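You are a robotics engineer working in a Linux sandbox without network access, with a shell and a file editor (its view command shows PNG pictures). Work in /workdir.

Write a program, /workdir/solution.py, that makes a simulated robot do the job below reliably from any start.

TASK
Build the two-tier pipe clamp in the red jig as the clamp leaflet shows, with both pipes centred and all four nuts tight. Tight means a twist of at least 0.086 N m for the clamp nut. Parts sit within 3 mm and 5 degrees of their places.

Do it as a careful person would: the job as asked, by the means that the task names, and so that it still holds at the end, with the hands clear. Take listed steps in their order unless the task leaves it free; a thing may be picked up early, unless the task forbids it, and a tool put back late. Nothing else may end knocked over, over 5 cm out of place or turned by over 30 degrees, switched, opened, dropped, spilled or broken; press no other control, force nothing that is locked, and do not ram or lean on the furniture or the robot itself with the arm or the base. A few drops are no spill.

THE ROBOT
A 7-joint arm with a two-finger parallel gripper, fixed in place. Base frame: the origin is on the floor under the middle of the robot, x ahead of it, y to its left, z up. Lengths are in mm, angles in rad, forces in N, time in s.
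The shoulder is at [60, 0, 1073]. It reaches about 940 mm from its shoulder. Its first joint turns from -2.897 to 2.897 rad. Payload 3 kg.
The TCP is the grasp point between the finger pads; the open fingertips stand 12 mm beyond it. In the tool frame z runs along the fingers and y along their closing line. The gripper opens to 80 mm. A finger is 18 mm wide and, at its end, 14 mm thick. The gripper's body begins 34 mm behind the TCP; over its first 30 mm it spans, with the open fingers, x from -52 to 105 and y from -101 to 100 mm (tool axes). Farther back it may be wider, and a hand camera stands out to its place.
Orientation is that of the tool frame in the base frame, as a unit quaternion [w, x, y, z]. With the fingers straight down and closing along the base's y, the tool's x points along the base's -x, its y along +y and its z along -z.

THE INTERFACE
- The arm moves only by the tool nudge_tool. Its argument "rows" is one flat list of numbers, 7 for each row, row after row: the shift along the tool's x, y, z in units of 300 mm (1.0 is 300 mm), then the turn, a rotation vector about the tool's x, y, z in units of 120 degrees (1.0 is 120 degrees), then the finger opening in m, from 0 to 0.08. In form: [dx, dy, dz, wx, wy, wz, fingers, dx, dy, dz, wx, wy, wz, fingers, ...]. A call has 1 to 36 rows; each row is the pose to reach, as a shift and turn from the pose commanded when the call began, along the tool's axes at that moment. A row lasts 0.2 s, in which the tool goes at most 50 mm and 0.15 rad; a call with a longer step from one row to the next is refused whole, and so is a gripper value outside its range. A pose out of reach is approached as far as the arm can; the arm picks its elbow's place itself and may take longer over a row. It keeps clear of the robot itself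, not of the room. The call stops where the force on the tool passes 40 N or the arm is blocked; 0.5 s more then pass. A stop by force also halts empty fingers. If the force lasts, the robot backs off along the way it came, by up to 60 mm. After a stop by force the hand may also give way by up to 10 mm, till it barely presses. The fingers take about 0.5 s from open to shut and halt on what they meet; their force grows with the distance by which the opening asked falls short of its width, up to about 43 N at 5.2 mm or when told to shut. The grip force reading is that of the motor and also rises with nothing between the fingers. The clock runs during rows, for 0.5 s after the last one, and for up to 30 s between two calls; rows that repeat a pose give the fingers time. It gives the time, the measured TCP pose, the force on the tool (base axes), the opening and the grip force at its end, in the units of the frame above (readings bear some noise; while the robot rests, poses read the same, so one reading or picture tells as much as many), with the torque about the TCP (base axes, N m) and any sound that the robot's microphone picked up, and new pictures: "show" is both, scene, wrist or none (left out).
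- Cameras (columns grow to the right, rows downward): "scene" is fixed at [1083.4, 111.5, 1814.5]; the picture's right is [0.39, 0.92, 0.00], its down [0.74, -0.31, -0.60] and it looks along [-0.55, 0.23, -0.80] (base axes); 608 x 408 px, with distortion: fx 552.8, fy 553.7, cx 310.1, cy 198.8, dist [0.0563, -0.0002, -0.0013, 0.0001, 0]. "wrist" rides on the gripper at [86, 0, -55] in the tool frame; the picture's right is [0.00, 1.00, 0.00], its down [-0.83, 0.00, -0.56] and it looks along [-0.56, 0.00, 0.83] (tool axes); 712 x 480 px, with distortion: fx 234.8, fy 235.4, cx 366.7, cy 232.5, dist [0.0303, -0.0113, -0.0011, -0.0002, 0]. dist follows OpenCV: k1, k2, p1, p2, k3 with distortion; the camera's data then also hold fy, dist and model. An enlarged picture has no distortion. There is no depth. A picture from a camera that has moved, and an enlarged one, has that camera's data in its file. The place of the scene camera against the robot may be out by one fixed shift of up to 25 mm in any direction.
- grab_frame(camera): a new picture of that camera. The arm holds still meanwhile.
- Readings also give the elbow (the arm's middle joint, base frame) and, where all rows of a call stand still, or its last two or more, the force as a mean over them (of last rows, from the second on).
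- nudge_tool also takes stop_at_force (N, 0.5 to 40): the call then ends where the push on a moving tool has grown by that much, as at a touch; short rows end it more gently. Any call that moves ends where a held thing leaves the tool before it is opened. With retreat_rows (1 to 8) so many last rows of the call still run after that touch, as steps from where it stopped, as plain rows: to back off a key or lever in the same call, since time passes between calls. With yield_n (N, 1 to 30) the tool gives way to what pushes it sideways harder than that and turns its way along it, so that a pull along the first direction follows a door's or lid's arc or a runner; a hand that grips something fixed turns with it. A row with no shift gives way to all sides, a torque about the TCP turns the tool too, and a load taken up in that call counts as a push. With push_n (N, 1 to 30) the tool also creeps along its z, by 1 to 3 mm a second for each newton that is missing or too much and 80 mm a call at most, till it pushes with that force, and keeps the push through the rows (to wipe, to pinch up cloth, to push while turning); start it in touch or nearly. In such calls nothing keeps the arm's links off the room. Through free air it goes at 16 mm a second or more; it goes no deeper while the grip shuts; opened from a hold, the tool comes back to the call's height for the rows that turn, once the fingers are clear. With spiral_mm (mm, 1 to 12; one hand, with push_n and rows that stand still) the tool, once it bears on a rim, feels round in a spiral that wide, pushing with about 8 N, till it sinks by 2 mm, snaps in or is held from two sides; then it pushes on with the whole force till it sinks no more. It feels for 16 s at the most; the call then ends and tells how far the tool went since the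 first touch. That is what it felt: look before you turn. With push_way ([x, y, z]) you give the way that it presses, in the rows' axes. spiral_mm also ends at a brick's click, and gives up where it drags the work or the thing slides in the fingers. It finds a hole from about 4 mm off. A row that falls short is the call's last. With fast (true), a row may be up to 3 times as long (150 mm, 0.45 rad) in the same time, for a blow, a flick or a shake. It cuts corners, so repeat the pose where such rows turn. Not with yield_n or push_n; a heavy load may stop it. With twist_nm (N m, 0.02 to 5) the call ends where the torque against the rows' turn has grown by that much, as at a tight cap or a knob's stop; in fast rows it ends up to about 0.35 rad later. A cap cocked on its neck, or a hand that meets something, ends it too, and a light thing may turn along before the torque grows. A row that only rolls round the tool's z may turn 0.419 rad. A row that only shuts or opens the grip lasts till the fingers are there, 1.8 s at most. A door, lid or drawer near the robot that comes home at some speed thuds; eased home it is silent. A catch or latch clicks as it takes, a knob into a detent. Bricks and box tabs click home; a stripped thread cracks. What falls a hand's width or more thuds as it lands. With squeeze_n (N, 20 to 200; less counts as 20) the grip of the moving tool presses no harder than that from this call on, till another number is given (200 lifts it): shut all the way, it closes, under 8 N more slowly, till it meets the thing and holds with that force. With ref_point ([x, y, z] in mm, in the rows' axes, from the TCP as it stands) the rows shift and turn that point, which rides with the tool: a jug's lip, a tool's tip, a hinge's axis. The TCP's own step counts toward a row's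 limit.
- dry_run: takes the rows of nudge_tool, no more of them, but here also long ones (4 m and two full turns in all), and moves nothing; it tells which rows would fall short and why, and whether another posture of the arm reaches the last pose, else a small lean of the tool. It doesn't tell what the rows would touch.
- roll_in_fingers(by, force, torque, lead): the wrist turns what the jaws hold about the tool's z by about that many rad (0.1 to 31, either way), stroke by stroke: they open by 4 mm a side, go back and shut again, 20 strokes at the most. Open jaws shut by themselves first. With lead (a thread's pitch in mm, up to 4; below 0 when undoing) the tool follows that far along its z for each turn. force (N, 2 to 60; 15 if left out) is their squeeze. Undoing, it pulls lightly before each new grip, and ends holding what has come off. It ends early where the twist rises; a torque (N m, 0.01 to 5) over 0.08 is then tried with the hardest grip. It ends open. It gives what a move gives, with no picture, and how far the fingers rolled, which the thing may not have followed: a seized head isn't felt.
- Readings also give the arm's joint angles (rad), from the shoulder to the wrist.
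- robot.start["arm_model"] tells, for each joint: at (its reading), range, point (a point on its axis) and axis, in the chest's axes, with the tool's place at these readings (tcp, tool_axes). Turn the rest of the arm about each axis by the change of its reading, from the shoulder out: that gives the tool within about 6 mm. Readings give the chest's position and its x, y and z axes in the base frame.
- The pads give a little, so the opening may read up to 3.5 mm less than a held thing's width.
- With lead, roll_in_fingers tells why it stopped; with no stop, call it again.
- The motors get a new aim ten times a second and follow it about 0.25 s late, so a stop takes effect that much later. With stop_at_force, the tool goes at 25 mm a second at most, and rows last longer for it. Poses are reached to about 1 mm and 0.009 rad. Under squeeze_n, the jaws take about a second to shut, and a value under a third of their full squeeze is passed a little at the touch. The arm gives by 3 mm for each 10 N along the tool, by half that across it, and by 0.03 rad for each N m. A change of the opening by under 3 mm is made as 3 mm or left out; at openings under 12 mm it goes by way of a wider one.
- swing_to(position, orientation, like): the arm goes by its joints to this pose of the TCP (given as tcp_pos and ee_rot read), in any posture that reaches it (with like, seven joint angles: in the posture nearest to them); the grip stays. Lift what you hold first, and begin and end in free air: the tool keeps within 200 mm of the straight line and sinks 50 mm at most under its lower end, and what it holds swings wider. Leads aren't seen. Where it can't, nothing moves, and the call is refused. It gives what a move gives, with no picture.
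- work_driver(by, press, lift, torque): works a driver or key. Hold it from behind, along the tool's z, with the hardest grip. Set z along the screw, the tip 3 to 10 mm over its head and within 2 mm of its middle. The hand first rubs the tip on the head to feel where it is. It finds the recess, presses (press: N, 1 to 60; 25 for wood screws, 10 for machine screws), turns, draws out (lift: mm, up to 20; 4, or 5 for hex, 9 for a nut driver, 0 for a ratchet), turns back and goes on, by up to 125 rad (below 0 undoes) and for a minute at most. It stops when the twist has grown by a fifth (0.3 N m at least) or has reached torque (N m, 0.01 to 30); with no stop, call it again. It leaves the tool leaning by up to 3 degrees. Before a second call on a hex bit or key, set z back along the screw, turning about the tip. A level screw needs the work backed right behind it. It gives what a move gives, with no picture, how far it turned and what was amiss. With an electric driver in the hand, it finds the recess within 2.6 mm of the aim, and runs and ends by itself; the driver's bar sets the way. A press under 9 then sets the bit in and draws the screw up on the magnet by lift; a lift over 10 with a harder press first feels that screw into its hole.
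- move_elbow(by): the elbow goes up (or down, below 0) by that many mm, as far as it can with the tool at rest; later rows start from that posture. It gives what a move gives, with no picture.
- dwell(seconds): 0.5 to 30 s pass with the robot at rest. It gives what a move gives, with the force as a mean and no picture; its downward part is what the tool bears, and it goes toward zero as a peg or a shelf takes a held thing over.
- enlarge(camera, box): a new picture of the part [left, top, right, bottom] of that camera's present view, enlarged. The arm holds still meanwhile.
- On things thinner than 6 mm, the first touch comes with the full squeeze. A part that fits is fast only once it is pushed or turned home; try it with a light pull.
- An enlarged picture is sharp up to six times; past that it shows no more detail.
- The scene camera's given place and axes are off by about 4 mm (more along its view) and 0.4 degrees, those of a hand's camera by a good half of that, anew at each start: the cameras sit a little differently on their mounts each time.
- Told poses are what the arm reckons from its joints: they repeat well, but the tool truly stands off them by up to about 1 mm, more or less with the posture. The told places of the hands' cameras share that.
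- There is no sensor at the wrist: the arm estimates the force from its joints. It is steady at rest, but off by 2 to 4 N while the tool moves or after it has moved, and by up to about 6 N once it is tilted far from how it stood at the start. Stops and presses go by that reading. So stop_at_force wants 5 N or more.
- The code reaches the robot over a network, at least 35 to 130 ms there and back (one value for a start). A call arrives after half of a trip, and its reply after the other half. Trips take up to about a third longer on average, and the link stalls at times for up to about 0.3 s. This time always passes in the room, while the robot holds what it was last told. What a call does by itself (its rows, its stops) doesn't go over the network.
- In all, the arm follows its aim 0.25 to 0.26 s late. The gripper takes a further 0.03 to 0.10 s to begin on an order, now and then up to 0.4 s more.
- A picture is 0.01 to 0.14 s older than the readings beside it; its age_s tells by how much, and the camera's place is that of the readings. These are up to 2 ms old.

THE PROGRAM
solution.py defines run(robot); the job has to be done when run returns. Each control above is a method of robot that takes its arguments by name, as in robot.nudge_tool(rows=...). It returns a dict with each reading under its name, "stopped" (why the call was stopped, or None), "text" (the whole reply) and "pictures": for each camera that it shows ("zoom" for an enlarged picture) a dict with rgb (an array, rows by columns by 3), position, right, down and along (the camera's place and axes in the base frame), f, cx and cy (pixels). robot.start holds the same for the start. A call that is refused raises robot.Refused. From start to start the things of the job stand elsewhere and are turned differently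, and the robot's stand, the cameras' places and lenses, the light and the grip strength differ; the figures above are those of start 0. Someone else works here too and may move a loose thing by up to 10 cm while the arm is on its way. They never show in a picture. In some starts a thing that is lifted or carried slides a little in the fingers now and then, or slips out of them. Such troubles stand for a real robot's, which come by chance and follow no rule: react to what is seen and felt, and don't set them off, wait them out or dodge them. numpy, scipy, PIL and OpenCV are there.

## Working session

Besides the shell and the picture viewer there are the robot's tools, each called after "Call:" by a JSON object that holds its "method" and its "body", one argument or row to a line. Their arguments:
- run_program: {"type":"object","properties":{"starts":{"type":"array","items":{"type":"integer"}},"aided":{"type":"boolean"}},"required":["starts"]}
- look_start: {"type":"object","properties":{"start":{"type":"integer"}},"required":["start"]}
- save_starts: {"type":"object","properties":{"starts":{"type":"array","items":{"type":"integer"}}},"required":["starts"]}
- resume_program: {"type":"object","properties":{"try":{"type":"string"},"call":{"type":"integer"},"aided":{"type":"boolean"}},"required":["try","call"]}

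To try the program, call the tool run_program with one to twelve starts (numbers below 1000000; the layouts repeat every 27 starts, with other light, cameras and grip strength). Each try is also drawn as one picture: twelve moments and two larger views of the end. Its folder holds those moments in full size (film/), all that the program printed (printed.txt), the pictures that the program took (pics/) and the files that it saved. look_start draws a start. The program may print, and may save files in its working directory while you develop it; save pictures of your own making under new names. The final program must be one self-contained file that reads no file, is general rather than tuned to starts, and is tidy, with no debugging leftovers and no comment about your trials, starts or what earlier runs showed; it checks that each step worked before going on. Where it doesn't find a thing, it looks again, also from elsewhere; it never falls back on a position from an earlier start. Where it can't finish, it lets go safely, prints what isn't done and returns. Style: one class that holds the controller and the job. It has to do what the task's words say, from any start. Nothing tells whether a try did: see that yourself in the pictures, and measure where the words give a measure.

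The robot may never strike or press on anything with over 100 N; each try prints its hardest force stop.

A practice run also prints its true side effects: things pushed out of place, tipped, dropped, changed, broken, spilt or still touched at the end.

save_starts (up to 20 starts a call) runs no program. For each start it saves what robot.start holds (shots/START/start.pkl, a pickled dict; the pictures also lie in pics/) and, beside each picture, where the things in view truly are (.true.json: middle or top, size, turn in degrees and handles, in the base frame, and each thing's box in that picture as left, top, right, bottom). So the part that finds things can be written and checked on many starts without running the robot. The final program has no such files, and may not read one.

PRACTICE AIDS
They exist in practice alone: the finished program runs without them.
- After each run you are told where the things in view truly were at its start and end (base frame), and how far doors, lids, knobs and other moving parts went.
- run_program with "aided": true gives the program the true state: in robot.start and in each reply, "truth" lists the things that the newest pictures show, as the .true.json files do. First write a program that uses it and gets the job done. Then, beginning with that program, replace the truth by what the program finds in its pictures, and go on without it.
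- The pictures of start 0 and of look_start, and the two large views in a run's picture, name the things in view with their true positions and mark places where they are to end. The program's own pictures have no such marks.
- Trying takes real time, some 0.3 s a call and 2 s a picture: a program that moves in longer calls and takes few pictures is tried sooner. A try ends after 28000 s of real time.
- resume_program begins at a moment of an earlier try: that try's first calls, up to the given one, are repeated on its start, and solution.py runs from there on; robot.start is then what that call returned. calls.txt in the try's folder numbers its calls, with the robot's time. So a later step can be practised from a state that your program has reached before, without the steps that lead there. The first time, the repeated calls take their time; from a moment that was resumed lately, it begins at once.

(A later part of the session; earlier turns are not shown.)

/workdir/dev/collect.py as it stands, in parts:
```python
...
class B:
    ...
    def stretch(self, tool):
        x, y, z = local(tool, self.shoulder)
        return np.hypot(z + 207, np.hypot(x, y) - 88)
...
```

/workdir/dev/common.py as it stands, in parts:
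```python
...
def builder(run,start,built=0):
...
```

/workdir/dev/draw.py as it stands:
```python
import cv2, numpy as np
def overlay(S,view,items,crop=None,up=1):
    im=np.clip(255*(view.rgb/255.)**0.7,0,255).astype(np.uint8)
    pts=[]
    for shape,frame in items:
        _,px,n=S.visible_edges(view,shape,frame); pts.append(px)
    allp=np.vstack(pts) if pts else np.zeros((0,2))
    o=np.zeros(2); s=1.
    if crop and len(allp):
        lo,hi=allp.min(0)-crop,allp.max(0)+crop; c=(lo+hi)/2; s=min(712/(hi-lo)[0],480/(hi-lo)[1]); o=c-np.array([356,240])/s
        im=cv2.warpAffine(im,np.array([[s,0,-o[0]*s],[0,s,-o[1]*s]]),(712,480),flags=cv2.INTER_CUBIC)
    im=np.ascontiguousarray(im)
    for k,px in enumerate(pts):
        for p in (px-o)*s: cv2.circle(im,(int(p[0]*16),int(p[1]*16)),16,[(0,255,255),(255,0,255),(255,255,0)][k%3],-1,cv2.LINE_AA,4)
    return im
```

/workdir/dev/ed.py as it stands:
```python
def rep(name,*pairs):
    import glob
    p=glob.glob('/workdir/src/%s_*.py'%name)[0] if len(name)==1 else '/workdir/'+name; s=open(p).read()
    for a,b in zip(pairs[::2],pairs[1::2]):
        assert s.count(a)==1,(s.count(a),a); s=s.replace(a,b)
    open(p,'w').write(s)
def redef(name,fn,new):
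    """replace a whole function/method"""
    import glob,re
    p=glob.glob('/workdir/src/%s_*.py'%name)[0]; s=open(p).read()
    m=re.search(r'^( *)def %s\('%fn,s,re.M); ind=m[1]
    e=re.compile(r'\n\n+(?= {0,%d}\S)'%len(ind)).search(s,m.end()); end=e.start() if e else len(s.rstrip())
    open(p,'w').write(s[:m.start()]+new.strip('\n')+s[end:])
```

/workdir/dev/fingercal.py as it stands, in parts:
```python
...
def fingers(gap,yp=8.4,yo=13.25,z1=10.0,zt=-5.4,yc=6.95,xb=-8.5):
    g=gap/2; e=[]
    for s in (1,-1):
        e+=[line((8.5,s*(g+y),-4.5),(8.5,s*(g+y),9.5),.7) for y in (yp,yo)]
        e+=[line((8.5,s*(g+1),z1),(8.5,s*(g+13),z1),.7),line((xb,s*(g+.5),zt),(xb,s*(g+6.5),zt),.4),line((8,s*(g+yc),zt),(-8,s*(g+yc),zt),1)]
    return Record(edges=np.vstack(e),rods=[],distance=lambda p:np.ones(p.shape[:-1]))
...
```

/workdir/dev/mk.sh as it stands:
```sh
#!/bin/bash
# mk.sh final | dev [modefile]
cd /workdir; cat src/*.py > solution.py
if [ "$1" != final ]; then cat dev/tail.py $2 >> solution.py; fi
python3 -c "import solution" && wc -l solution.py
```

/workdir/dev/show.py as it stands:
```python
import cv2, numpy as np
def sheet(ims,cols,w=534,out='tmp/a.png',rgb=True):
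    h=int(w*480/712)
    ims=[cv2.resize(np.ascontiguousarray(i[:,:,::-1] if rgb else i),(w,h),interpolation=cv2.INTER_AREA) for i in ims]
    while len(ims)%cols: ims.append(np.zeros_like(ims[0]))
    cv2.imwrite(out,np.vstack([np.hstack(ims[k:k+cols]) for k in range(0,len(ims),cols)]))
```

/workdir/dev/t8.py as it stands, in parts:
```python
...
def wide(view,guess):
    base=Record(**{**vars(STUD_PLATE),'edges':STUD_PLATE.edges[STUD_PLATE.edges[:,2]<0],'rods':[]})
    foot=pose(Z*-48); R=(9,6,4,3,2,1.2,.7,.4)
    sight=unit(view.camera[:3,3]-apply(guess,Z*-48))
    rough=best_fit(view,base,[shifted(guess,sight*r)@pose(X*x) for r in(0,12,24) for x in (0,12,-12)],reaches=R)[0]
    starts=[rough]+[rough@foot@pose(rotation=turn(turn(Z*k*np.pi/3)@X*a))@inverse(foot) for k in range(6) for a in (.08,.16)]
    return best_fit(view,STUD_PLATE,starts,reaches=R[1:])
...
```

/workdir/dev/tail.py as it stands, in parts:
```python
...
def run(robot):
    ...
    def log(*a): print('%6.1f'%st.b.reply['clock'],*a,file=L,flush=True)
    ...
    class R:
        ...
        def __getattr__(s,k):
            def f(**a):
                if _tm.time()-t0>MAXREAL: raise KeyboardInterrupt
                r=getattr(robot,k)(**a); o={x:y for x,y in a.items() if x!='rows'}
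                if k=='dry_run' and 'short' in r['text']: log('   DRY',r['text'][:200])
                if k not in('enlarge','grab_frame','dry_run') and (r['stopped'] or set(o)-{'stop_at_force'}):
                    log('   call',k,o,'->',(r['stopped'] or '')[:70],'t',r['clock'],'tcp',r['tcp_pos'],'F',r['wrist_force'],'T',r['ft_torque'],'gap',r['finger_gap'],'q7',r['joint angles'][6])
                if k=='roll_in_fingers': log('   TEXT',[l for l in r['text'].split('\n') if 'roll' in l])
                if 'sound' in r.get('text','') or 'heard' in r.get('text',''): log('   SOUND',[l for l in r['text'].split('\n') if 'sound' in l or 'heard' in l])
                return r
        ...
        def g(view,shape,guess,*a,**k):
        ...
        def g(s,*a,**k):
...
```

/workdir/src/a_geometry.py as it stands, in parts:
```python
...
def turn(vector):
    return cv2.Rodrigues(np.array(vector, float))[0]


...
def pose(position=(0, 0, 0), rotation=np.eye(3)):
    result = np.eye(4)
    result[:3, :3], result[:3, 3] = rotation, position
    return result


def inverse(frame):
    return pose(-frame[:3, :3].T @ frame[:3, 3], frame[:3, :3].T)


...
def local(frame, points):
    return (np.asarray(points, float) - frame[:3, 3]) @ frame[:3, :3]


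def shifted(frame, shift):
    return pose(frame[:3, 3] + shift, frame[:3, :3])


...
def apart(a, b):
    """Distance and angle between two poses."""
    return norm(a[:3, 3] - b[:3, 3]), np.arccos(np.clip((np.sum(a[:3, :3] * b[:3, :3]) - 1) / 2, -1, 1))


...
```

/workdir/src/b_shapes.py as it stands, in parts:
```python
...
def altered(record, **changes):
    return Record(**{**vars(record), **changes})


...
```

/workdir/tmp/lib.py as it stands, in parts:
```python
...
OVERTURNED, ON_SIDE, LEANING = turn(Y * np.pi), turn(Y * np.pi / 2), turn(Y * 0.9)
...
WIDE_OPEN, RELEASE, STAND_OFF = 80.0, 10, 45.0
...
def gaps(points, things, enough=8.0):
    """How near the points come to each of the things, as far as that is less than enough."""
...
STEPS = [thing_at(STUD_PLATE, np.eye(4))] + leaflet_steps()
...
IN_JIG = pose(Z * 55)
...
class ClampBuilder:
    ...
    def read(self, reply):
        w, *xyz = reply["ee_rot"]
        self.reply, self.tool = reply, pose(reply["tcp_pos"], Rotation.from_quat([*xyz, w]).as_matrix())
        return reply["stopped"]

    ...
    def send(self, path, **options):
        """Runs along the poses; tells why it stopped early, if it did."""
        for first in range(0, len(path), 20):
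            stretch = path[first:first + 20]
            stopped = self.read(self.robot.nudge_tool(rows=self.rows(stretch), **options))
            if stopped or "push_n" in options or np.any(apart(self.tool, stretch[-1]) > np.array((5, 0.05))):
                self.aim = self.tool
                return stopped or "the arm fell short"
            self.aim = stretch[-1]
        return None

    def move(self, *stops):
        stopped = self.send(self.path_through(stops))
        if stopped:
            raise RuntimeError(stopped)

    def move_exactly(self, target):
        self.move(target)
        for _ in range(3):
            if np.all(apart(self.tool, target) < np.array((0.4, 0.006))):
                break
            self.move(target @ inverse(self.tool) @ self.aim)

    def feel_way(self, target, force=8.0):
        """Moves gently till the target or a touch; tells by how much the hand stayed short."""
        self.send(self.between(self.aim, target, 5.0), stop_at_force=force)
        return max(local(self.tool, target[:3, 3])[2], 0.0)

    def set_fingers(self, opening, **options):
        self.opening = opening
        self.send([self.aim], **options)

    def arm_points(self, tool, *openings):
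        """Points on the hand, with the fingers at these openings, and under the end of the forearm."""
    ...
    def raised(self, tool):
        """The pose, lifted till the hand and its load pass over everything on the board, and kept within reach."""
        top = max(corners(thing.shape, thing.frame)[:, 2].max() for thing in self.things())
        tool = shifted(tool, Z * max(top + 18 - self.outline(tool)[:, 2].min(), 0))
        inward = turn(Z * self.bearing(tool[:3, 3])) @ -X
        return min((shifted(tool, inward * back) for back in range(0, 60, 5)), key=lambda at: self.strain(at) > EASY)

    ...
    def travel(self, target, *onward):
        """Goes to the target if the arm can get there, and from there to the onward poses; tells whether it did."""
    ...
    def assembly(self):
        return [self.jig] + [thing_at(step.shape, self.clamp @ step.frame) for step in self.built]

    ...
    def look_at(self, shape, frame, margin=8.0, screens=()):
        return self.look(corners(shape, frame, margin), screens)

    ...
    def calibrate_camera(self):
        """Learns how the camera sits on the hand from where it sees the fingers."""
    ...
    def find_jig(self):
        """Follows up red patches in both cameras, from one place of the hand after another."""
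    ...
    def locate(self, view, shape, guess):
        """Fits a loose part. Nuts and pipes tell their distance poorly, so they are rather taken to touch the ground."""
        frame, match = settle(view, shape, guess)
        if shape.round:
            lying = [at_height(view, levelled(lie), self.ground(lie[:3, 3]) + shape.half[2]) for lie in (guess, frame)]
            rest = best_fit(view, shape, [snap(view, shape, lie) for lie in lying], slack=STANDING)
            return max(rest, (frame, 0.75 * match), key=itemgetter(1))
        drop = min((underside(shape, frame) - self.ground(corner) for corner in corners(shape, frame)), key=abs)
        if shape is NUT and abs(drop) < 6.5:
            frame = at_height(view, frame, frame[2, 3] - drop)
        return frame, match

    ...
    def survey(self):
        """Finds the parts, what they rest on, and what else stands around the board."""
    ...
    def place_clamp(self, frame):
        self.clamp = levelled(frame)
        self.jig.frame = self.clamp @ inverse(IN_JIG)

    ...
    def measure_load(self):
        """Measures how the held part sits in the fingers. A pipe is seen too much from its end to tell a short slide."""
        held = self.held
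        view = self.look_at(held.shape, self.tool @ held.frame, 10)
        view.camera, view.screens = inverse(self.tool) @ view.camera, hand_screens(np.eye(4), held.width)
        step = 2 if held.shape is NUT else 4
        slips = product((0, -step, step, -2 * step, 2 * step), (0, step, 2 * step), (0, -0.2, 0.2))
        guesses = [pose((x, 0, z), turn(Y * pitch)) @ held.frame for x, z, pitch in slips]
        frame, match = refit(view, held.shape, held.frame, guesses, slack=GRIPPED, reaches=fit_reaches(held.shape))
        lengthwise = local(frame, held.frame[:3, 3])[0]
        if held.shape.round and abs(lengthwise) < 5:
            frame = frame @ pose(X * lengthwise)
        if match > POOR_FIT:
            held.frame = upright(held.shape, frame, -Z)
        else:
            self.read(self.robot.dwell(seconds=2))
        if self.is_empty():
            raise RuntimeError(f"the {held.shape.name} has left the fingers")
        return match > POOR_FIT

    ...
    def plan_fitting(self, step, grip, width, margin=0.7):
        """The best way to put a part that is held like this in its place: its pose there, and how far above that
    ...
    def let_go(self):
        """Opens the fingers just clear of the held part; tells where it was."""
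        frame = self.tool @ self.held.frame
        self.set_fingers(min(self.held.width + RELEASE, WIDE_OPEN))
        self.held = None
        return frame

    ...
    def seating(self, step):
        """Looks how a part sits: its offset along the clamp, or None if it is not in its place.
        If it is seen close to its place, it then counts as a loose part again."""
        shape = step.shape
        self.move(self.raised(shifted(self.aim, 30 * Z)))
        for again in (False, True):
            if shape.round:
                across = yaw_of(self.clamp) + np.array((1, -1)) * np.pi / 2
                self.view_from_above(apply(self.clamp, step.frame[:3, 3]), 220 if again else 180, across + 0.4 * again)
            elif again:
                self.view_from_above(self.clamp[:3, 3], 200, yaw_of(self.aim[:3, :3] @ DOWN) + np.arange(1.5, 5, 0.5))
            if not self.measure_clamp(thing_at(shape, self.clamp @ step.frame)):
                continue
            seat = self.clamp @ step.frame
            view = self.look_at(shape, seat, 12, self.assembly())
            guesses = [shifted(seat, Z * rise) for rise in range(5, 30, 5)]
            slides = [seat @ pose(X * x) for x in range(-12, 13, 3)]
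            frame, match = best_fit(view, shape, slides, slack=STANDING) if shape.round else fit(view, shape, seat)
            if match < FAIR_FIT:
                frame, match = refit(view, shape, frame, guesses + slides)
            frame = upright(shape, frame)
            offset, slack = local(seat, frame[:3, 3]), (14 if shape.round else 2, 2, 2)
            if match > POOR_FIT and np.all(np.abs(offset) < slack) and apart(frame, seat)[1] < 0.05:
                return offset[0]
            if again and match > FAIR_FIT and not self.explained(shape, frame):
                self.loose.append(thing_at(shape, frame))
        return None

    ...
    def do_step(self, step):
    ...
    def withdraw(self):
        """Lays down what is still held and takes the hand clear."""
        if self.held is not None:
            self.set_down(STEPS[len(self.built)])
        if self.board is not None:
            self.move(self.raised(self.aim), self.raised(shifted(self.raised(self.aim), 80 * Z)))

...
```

View /workdir/tmp/a.png

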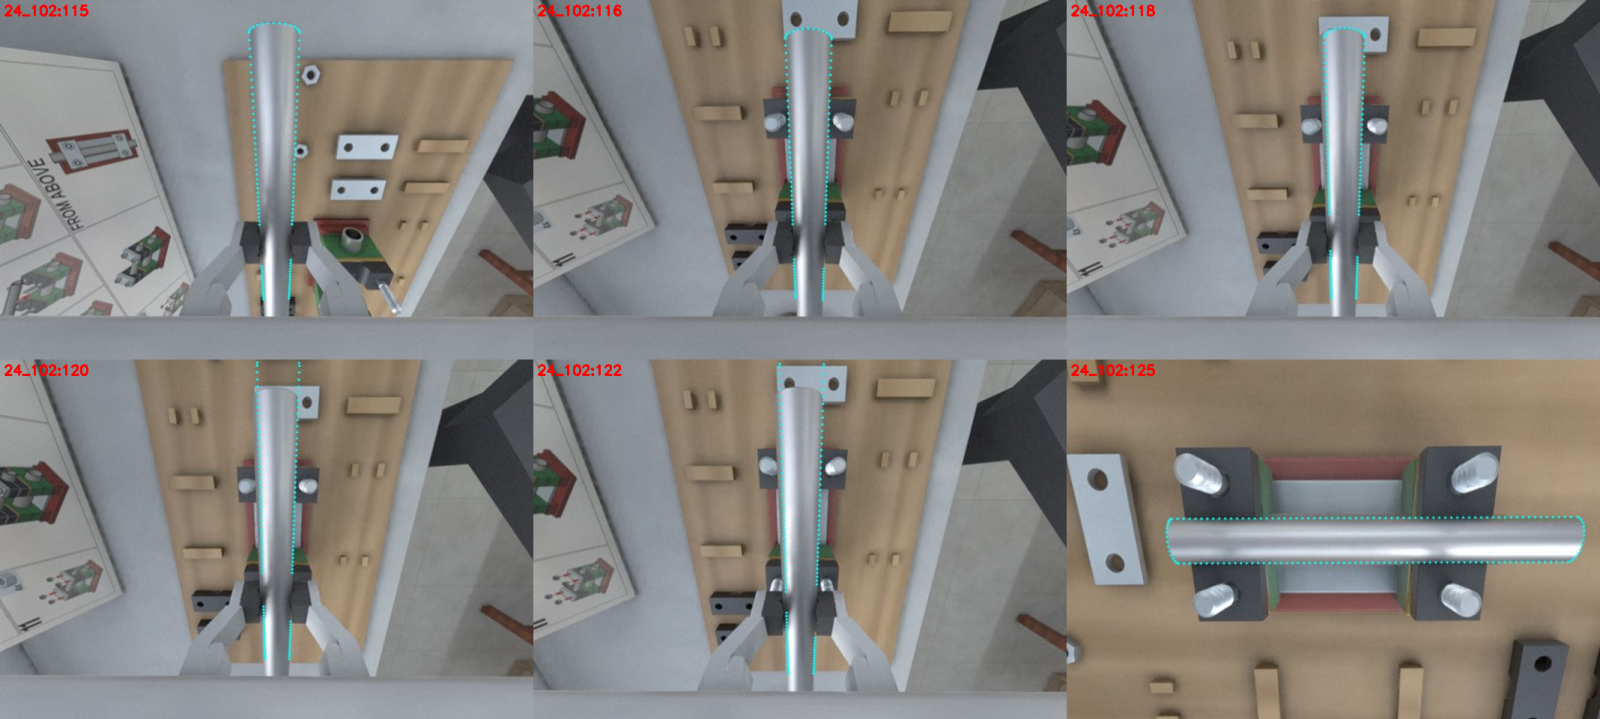

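```bash
cd /workdir && cat dev/common.py | head -50; cat src/b_shapes.py | sed -n 60,143p; for s in 94 98; do grep -n -B7 -A1 "met something\|fell short" runs/024_start$s/log.txt | sed -E 's/ +/ /g; s/\[ /[/g' | cut -c1-220; done
```

```text
import sys,pickle,time,glob,os; sys.path.insert(0,'/workdir/dev'); sys.path.insert(0,'/workdir/tmp')
os.environ['OMP_NUM_THREADS']=os.environ['OPENBLAS_NUM_THREADS']='1'
src=''.join(open(f).read() for f in sorted(glob.glob('/workdir/src/*.py')))
if not os.path.exists('/workdir/tmp/lib.py') or open('/workdir/tmp/lib.py').read()!=src: open('/workdir/tmp/lib.py','w').write(src)
import numpy as np, lib as S, cv2
from lib import *
from draw import overlay
from show import sheet
cv2.setNumThreads(1)
np.set_printoptions(precision=2,suppress=True,linewidth=200)
def load(n):
    d=pickle.load(open(f'/workdir/data/{n}.pkl','rb')); d['C']=pickle.load(open('/workdir/data/cal.pkl','rb'))[n]
    d['start']=pickle.load(open(f'/workdir/shots/{n}/start.pkl','rb')); return d
BYNAME={s.name:s for s in KINDS+[JIG,BOARD,PALM]}
def loadv(run,start,n):
    d=pickle.load(open('/workdir/runs/%03d_start%d/v%03d.pkl'%(run,start,n),'rb')); return unpack(d)
def unpack(d):
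    c=d['camera']; rgb=cv2.imdecode(d['png'],1)
    v=make_view(dict(rgb=rgb,position=c[:3,3],right=c[:3,0],down=c[:3,1],along=c[:3,2],f=d['focal'][0],fy=d['focal'][1],cx=d['centre'][0]+.5,cy=d['centre'][1]+.5))
    v.screens=[thing_at(BYNAME[k] if isinstance(k,str) else hand_shape(round(k)),f) for k,f in d['screens'] if k!='support']
    if v.screens and not any(k=='palm' for k,f in d['screens']): v.screens.insert(1,thing_at(PALM,v.screens[0].frame@pose(Z*-54)))
    v.shape=BYNAME.get(d['shape']); v.guess=d['guess']; v.result=d['result']; return v
def builder(run,start,built=0):
    d=pickle.load(open('/workdir/runs/%03d_start%d/survey.pkl'%(run,start),'rb'))
    b=ClampBuilder(Record(start=pickle.load(open('/workdir/shots/%d/start.pkl'%(start%27),'rb'))))
    b.board,b.jig=thing_at(BOARD,d['board']),thing_at(JIG,d['jig']); b.clamp=d['jig']@IN_JIG; b.clutter=d['clutter'].astype(float); b.correction=d['correction']
    b.loose=[thing_at(BYNAME[n],f,m) for n,f,m in d['loose']]; b.note_supports()
    for s in STEPS[:built]:
        p=[x for x in b.loose if x.shape is s.shape]
        if p and s.shape is not NUT: b.forget(min(p,key=lambda x:-x.frame[2,2]*s.frame[2,2]))
        b.built.append(s)
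    return b
def mapimg(b):
    im=cv2.applyColorMap(np.clip(b.clutter*3,0,255).astype(np.uint8),cv2.COLORMAP_JET)[:,:,::-1].copy(); im[b.clutter==0]=200
    for t in b.things():
        p=((local(b.board.frame,corners(t.shape,t.frame))[:,:2]+MAP_HALF)/CELL).astype(np.int32); cv2.polylines(im,[cv2.convexHull(p)],1,(0,0,0))
    cv2.circle(im,tuple(((local(b.board.frame,b.shoulder)[:2]+MAP_HALF)/CELL).astype(int)),400,(255,255,255))
    return im[::-1]
    def distance(points):
        block = box_distance(points, 0, (15, 35, top))
        return np.maximum(block, groove - np.hypot(points[..., 1], points[..., 2] - top)) if groove else block

    grips = [(X * x, Y, 70, abs(x) / 10) for x in (0, 6, -6)]
    grips += [(Y * y - Z * groove / 3 * (y == 0), X, 30, 2 + abs(y) / 20) for y in (0, 14, -14, 24, -24)]
    return make_shape(name, colour, (15, 35, top), mirrored(edges), distance, sided=groove > 0, grips=grips)


def nut_shape():
    edges = [arc(Z * side * z, radius) for side in (1, -1) for z, radius in ((4, 5.26), (3.3, 4.57))]
    flat = np.vstack([line((8.5, 4.9, -3.3), (8.5, 4.9, 3.3), 1.5)]
                     + [line(*((8.5, 4.9 * y, side * (4 - 0.7 * y * y)) for y in ends), 1.1)
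                        for side in (1, -1) for ends in ((-1, -1 / 3), (-1 / 3, 1 / 3), (1 / 3, 1))])
    sixths = [turn(Z * k * np.pi / 3) for k in range(6)]
    edges += [np.hstack([flat[:, :3] @ sixth.T, flat[:, 3:] @ sixth.T]) for sixth in sixths]
    normals = np.array([sixth @ X for sixth in sixths[:3]])

    def distance(points):
        outside = np.maximum(np.abs(points @ normals.T).max(axis=-1) - 8.5, np.abs(points[..., 2]) - 4)
        return np.maximum(outside, np.clip(np.abs(points[..., 2]) + 1.26, 4.57, 5.26) - norm(points[..., :2]))

    grips = [(0 * X, sixth @ across, width, cost)
             for sixth in sixths[:3] for across, width, cost in ((X, 17, 0), (Y, 19, 3))]
    grips += [(sixth @ X * 5, Z, 8, 4) for sixth in sixths]
    return make_shape("nut", "steel", (8.5, 9.8, 4), np.vstack(edges), distance,
                      period=np.pi / 3, sided=False, grips=grips)


def stud_plate_shape():
    edges = [line(start, (65, 30, z), 4) for z in (-48, -43.4) for start in ((0, 30, z), (65, 0, z))]
    edges += [arc((STUD_X, STUD_Y, 48), 3.4), arc((STUD_X, STUD_Y, 46.4), 4.9)]
    rods = [((x, y, 27), (x, y, 45), 4.8) for x, y in STUDS]

    def distance(points):
        return np.minimum(box_distance(points, Z * -45.7, (65, 30, 2.3)),
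                          rod_distance(quarter(points), (STUD_X, STUD_Y, -0.8), 5, 47.2))

    return make_shape("stud plate", "steel", (65, 30, 48), mirrored(edges), distance, rods=rods, face=-43.4,
                      grips=[(X * x - Z * 45.7, Y, 60, 0) for x in (10, -10)])


def pipe_shape(name, radius):
    """A pipe along x."""
    edges = [arc(X * end, r, Y, Z, samples=30) for end in (85, -85) for r in (radius, radius - 2.1)]
    grips = [(X * x, turn(X * roll) @ Y, 2 * radius, abs(x) / 20 + abs(roll))
             for x in (12, -12, 35, -35) for roll in (0, 0.3, -0.3, 0.6, -0.6)]
    return make_shape(name, "steel", (85, radius, radius), np.vstack(edges),
                      lambda points: rod_distance(points, 0, radius, 85, 0),
                      rods=[((-84, 0, 0), (84, 0, 0), radius)], face=0, sided=False, round=True, grips=grips)


def jig_shape():
    edges = [line(*ends, 3) for z in (-10.5, -3.8) for ends in (((0, 43.6, z), (76, 43.6, z)),
                                                                ((77.7, 0, z), (77.7, 42, z)))]
    for x, y, z in ((65.7, 30.65, 6.8), (65.7, 30.65, 11), (71.9, 36, 11), (71.9, 36, -3.8)):
        edges += [line((37, y, z), (x - 0.7, y, z)), line((x, 0, z), (x, y, z))]
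    edges += [line((36.1, 0, 6.8), (36.1, 30, 6.8)), line((36.1, 31, 11), (36.1, 36, 11)),
              line((71.9, 36, -3.8), (71.9, 36, 11))]

    def distance(points):
        ends = np.maximum(box_distance(quarter(points), X * 54, (17.9, 36, 11)),
                          -box_distance(points, Z * 16.8, (65.7, 30.65, 10)))
        return np.minimum(ends, box_distance(points, Z * -7.15, (77.7, 43.6, 3.35)))

    return make_shape("jig", "red", (78, 44, 11), mirrored(edges), distance)


def block_shape(name, half):
    edges = [line(np.multiply(half, start), half, 6) for start in ((0, 1, 1), (1, 0, 1))]
    return make_shape(name, "wood", half, mirrored(edges), lambda points: box_distance(points, 0, half))


STUD_X, STUD_Y = 50.0, 22.5
STUDS = [(STUD_X, STUD_Y), (-STUD_X, -STUD_Y), (STUD_X, -STUD_Y), (-STUD_X, STUD_Y)]
BOARD = block_shape("board", (290, 160, 4.5))
JIG, STUD_PLATE, NUT = jig_shape(), stud_plate_shape(), nut_shape()
GREEN, BLACK = bar_shape("green half shell", "green", 20, 12.9), bar_shape("black half shell", "black", 16, 9.45)
SPACER, COVER = bar_shape("gold spacer plate", "gold", 4), bar_shape("silver cover plate", "steel", 7)
THICK_PIPE, THIN_PIPE = pipe_shape("thick pipe", 12.5), pipe_shape("thin pipe", 9)
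STUD_TIPS = altered(STUD_PLATE, face=48, half=np.array((24, 24, 48)))
STUD_BASE = altered(STUD_PLATE, edges=STUD_PLATE.edges[STUD_PLATE.edges[:, 2] < 0], rods=[])


254- 359.1 v113 fit gold spacer plate m0.86 d [0.9 -0.7 -0.1] a0.9 at [451.1 521.4 812.3] y133.4 t0.9
255- 359.1 seating -1.0966331505040303
256- 359.1 DONE 8 gold spacer plate cpu 12.2 real 724
257- 359.1 grasp black half shell [-260.9 128.5 12.3] y-148.1 t0.0 grip [-16. -0. 20.1] y90.0 t154.4 w 30 awk 7.1 strain 1.1 lean 0.45 cost 10.3 wt -0.7 cpu 1.1
258- 364.4 v114 settle black half shell m0.81 d [-0.6 1.1 -1.2] a0.4 at [336.7 837.8 754.6] y165.0 t0.0
259- 364.4 grasp black half shell [-262.2 128.8 11.2] y-147.8 t0.0 grip [-18. 0. 19.] y90.0 t157.1 w 30 awk 6.6 strain 1.7 lean 0.40 cost 9.8 wt -0.7 cpu 0.2
260- 370.3 felt short 2.8 F [-0.5, 0.7, -0.4]
261: 371.3 SETBACK RuntimeError('the hand met something on its way to the black half shell')
262- 372.9 grasp black half shell [-262.2 128.8 11.2] y-147.8 t0.0 grip [16.5 -0. 20.5] y-90.0 t155.6 w 30 awk 7.2 strain 2.0 lean 0.43 cost 11.6 wt 2.4 cpu 1.3
--
361- 574.2 v150 fit black half shell m0.73 d [-0.4 -0.1 -1. ] a0.2 at [381.8 595. 838.2] y-47.1 t179.8
362- 574.2 seating -0.23671706907068735
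363- 574.2 DONE 12 black half shell cpu 1.9 real 1092
364- 574.2 grasp black half shell [-336.3 -5.2 2.6] y160.3 t0.0 grip [4. 0. 10.7] y-180.0 t159.2 w 70 awk 25.9 strain 0.0 lean 0.36 cost 35.5 wt -0.2 cpu 2.5
365- 580.7 v151 settle black half shell m0.81 d [-1. 0.7 0.1] a0.3 at [187.1 802. 746.3] y113.3 t0.0
366- 580.7 grasp black half shell [-337.4 -5.4 2.7] y160.6 t0.0 grip [4.1 0. 10.6] y180.0 t159.2 w 70 awk 25.8 strain 0.0 lean 0.36 cost 34.5 wt -0.2 cpu 2.2
367- 587.4 felt short 2.6 F [1.1, 0.4, -0.8]
368: 588.5 SETBACK RuntimeError('the hand met something on its way to the black half shell')
369- 590.3 grasp black half shell [-337.4 -5.4 2.7] y160.6 t0.0 grip [-0.6 0. 10.3] y180.0 t167.8 w 70 awk 27.4 strain 0.5 lean 0.21 cost 36.6 wt -0.2 cpu 2.1
233- 389.9 v106 settle gold spacer plate m0.88 d [-0.2 0.1 8.5] a0.5 at [411.7 316.7 757.8] y132.9 t26.2
234- 389.9 v107 settle gold spacer plate m0.25 d [-2. -2.3 19. ] a0.5 at [439.6 350.4 768.2] y147.2 t0.0
235- 389.9 grasp gold spacer plate [147. -99.6 13.1] y180.0 t26.2 grip [-10. 0. 6.8] y180.0 t153.8 w 70 awk 3.5 strain 0.0 lean 0.00 cost 9.9 wt 0.8 cpu 1.5
236- 397.9 v108 settle gold spacer plate m0.88 d [0.2 0.4 -0.1] a0.2 at [411.9 317.1 757.6] y132.8 t26.1
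237- 397.9 grasp gold spacer plate [146.8 -99.2 12.9] y179.9 t26.1 grip [-9.5 -0. 6.8] y-179.8 t153.9 w 70 awk 3.7 strain 0.0 lean 0.00 cost 12.3 wt 0.8 cpu 4.1
238- 405.2 call nudge_tool {'stop_at_force': 8.0} -> stopped in row 3: the force on the tool changed by as much as was aske t 406.4 tcp [419.5, 308.7, 774.0] F [-1.9, -1.9, -0.3] T [-0.03, -0.25, -0.23] gap 79.8 q7 -0.99
239- 406.4 felt short 8.7 F [-1.9, -1.9, -0.3]
240: 407.3 SETBACK RuntimeError('the hand met something on its way to the gold spacer plate')
241- 409.1 grasp gold spacer plate [146.8 -99.2 12.9] y179.9 t26.1 grip [-6. 0. 8.1] y-180.0 t145.3 w 70 awk 3.9 strain 0.0 lean 0.15 cost 13.4 wt 0.8 cpu 4.1
--
268- 460.7 lowered [0.9 0.3 11.2] y0.1 t0.3 fall 10.44047619047619 F [-0.9, -1.3, -0.7]
269- 462.8 v119 fit stud plate m0.60 d [0.4 -0. 0.1] a0.0 at [384.8 492.6 815.1] y132.8 t0.0
270- 462.8 v119 best_fit stud plate m0.60 d [0. -0. 0.] a0.0 at [384.8 492.6 815.1] y132.8 t0.0
271- 462.8 v120 fit gold spacer plate m0.86 d [-1. -0.1 -0.2] a0.6 at [417.7 455.8 813.9] y132.6 t0.6
272- 462.8 seating 0.5823441506328869
273- 462.8 DONE 8 gold spacer plate cpu 1.7 real 824
274- 462.8 grasp black half shell [-276.1 124.8 13.3] y-136.9 t0.0 grip [-12. 0. 11.1] y90.0 t168.5 w 30 awk 4.4 strain 0.0 lean 0.20 cost 6.1 wt -0.6 cpu 0.2
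275: 467.6 SETBACK RuntimeError('the arm fell short')
276- 469.3 grasp black half shell [-276.1 124.8 13.3] y-136.9 t0.0 grip [1.5 0. 7.2] y90.0 t168.5 w 30 awk 4.2 strain 0.3 lean 0.20 cost 5.4 wt -0.6 cpu 0.2
```

```bash
cd /workdir && cat > tmp/e1.py <<'EOF'
import sys; sys.path.insert(0,'/workdir/dev')
from ed import *
rep('f','''            if stopped or "push_n" in options or np.any(''','''            if not stopped and "push_n" not in options and apart(self.tool, stretch[-1])[0] > 2:
                self.read(self.robot.dwell(seconds=0.8))
            if stopped or "push_n" in options or np.any(''',
'''            return max(rest, (frame, 0.75 * match), key=itemgetter(1))''','''            return rest if rest[1] > 0.75 * match else (frame, match)''',
'''        """Measures how the held part sits in the fingers. A pipe is seen too much from its end to tell a short slide."""''',
'''        """Measures how the held part sits in the fingers. A pipe is seen too much from its end to tell a slide."""''',
'''        lengthwise = local(frame, held.frame[:3, 3])[0]
        if held.shape.round and abs(lengthwise) < 5:
            frame = frame @ pose(X * lengthwise)
''','''        if held.shape.round:
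            frame = frame @ pose(X * local(frame, held.frame[:3, 3])[0])
''',
'''for x in range(-12, 13, 3)]''','''for x in range(-24, 25, 3) if shape.round or abs(x) < 15]''',
'''view = self.look_at(shape, seat, 12, self.assembly())''','''view = self.look_at(shape, seat, 12 + 16 * X * shape.round, self.assembly())''',
'''(14 if shape.round else 2, 2, 2)''','''(26 if shape.round else 2, 2, 2)''')
redef('f','release','''    def plan_slide(self, hold, offset):
        """Where the hand takes a pipe and where it lets go, to undo as much of an offset as there is room for."""
        along = self.clamp[:3, 0]
        hand, things = self.arm_points(hold, self.opening, self.opening - RELEASE), self.assembly()
        low, high = (side * next((x for x in range(30) if gaps(hand + side * (x + 1) * along, things).min() < 1), 30)
                     for side in (-1, 1))
        stroke = np.clip(offset, low - high - 1, high - low + 1)
        start = np.clip(np.clip(0, low + stroke, high + stroke), low, high)
        return shifted(hold, start * along), -stroke * along

    def release(self, step):
        """Lets the part go and tells whether it sits in its place; a pipe is slid along its grooves till centred."""
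        hold = self.tool
        self.let_go()
        opening = self.opening
        for tolerance in (0.8, 1.0, 1.2, 1.5, 2.0):
            offset = self.seating(step)
            if offset is None or not step.shape.round or abs(offset) < tolerance:
                return offset is not None
            grip, stroke = self.plan_slide(hold, offset)
            if not self.travel(shifted(grip, 25 * Z), grip) or self.feel_way(grip) > 2.5:
                break
            self.set_fingers(0.0)
            self.move_exactly(shifted(self.tool, stroke))
            self.set_fingers(opening)
        return False
''')
EOF
python3 tmp/e1.py; cat > tmp/t1.py <<'EOF'
import sys; sys.path.insert(0,'/workdir/dev')
from common import *
for n in (3,10):
  b=builder(24,102,n); step=STEPS[n]
  for gx in (12,-12):
    for pitch in (0,0.2):
      grip=pose((gx,0,6),turn(Y*pitch)@OVERTURNED); w=2*step.shape.half[1]
      plan=b.plan_fitting(step,grip,w)
      if plan is None: print(n,gx,pitch,None); continue
      hold=b.clamp@plan.place@inverse(grip); b.opening=w+RELEASE
      print(n,gx,pitch,[(o,round(local(b.clamp,g[:3,3])[0],1),round(s@b.clamp[:3,0],1)) for o in (-25,-8,-1,1,8,25) for g,s in [b.plan_slide(hold,o)]])
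EOF
python3 tmp/t1.py; grep -h "seating" -B3 runs/021_start*/log.txt | grep -A1 "pipe" | grep seating | awk '{printf "%.1f ",$3}'
```

```text
3 12 0 None
3 12 0.2 [(-25, np.float64(10.6), np.float64(1.0)), (-8, np.float64(10.6), np.float64(1.0)), (-1, np.float64(10.6), np.float64(1.0)), (1, np.float64(10.6), np.float64(-1.0)), (8, np.float64(10.6), np.float64(-1.0)), (25, np.float64(10.6), np.float64(-1.0))]
3 -12 0 [(-25, np.float64(-18.0), np.float64(13.0)), (-8, np.float64(-14.0), np.float64(8.0)), (-1, np.float64(-12.0), np.float64(1.0)), (1, np.float64(-12.0), np.float64(-1.0)), (8, np.float64(-10.0), np.float64(-8.0)), (25, np.float64(-6.0), np.float64(-13.0))]
3 -12 0.2 None
10 12 0 [(-25, np.float64(-1.0), np.float64(25.0)), (-8, np.float64(12.0), np.float64(8.0)), (-1, np.float64(12.0), np.float64(1.0)), (1, np.float64(12.0), np.float64(-1.0)), (8, np.float64(12.0), np.float64(-8.0)), (25, np.float64(12.0), np.float64(-25.0))]
10 12 0.2 [(-25, np.float64(-2.4), np.float64(25.0)), (-8, np.float64(10.6), np.float64(8.0)), (-1, np.float64(10.6), np.float64(1.0)), (1, np.float64(10.6), np.float64(-1.0)), (8, np.float64(10.6), np.float64(-8.0)), (25, np.float64(10.6), np.float64(-25.0))]
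10 -12 0 [(-25, np.float64(-12.0), np.float64(25.0)), (-8, np.float64(-12.0), np.float64(8.0)), (-1, np.float64(-12.0), np.float64(1.0)), (1, np.float64(-12.0), np.float64(-1.0)), (8, np.float64(-12.0), np.float64(-8.0)), (25, np.float64(1.0), np.float64(-25.0))]
10 -12 0.2 [(-25, np.float64(-13.0), np.float64(25.0)), (-8, np.float64(-13.0), np.float64(8.0)), (-1, np.float64(-13.0), np.float64(1.0)), (1, np.float64(-13.0), np.float64(-1.0)), (8, np.float64(-13.0), np.float64(-8.0)), (25, np.float64(0.0), np.float64(-25.0))]
1.2 -0.8 -0.6 -0.7 -0.1 0.4 -0.4 0.4 0.7 0.9 -0.5 0.4 0.5 0.1 0.5 0.1 -0.4 0.4 0.3 -0.4 0.4 0.4 -1.4 1.6 -0.3 -1.4 -0.7 
```

```bash
cd /workdir && python3 - <<'EOF'
import sys; sys.path.insert(0,'/workdir/dev')
from ed import *
rep('f','''next((x for x in range(30) if gaps(hand + side * (x + 1) * along, things).min() < 1), 30)''','''next((x for x in range(30) if gaps(hand + side * (x + 1) * along, things).min() < 0.5), 30)''')
EOF
cat > dev/m_faults2.py <<'EOF'
MAXSET,MAXREAL=30,14000
def MODE(b,log):
    rng=np.random.default_rng(int(b.wide.rgb.sum())); B=ClampBuilder; todo=set(); told=[]
    take,hover,approach,screw=b.take,b.hover,b.approach,b.screw_down
    def once(k):
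        if k in todo: todo.remove(k); log('INJECT',k); told.append('%d%s'%(len(b.built),k)); return True
    def take2(part,step):
        take(part,step)
        if once('drop'):
            z=part.frame[2,3]+rng.uniform(20,50)-(b.aim@b.held.frame)[2,3]
            b.feel_way(shifted(b.aim,(*rng.uniform(-8,8,2),z))); b.set_fingers(min(80.,b.held.width+20)); b.move(b.raised(b.aim)); b.set_fingers(0.)
            raise RuntimeError('left the tool')
    def hover2(step):
        if once('stage'): return None
        return hover(step)
    def approach2(part,step):
        g=approach(part,step)
        if once('slide'):
            d=rng.uniform(5,18)*rng.choice([-1,1]); log('slide',d); d=d*part.frame[:3,0]
            g.tool=shifted(g.tool,d); g.point=g.point+d; part.frame=shifted(part.frame,d)
        return g
    def screw2(step):
        if once('jam'): step=altered(step,frame=shifted(step.frame,-2.5*Z))
        return screw(step)
    b.take,b.hover,b.approach,b.screw_down=take2,hover2,approach2,screw2
    b.calibrate_camera(); b.find_jig(); b.place_clamp(b.jig.frame@IN_JIG); b.survey()
    try:
        for i,s in enumerate(STEPS):
            todo.clear(); r=rng.random()
            if s.shape.round:
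                todo.add('slide')
                if r<.3: todo.add('drop')
            elif i==15: todo.add(['drop','stage','jam'][int(r*3)])
            elif i==16 and r<.5: todo.add('drop')
            b.do_step(s)
        b.withdraw()
    finally: print(told)
EOF
sed -i "s/if k not in('enlarge','grab_frame','dry_run') and (r\['stopped'\]/if k=='dwell': log('   before dwell',st.b.reply['tcp_pos'])\n                if k not in('enlarge','grab_frame','dry_run') and (r['stopped']/" dev/tail.py
dev/mk.sh dev dev/m_faults2.py; df -h /workdir | tail -1; du -sh runs
```

```text
1732 solution.py
/dev/vda        252G  8.4G   73G  11% /
7.0G	runs
```

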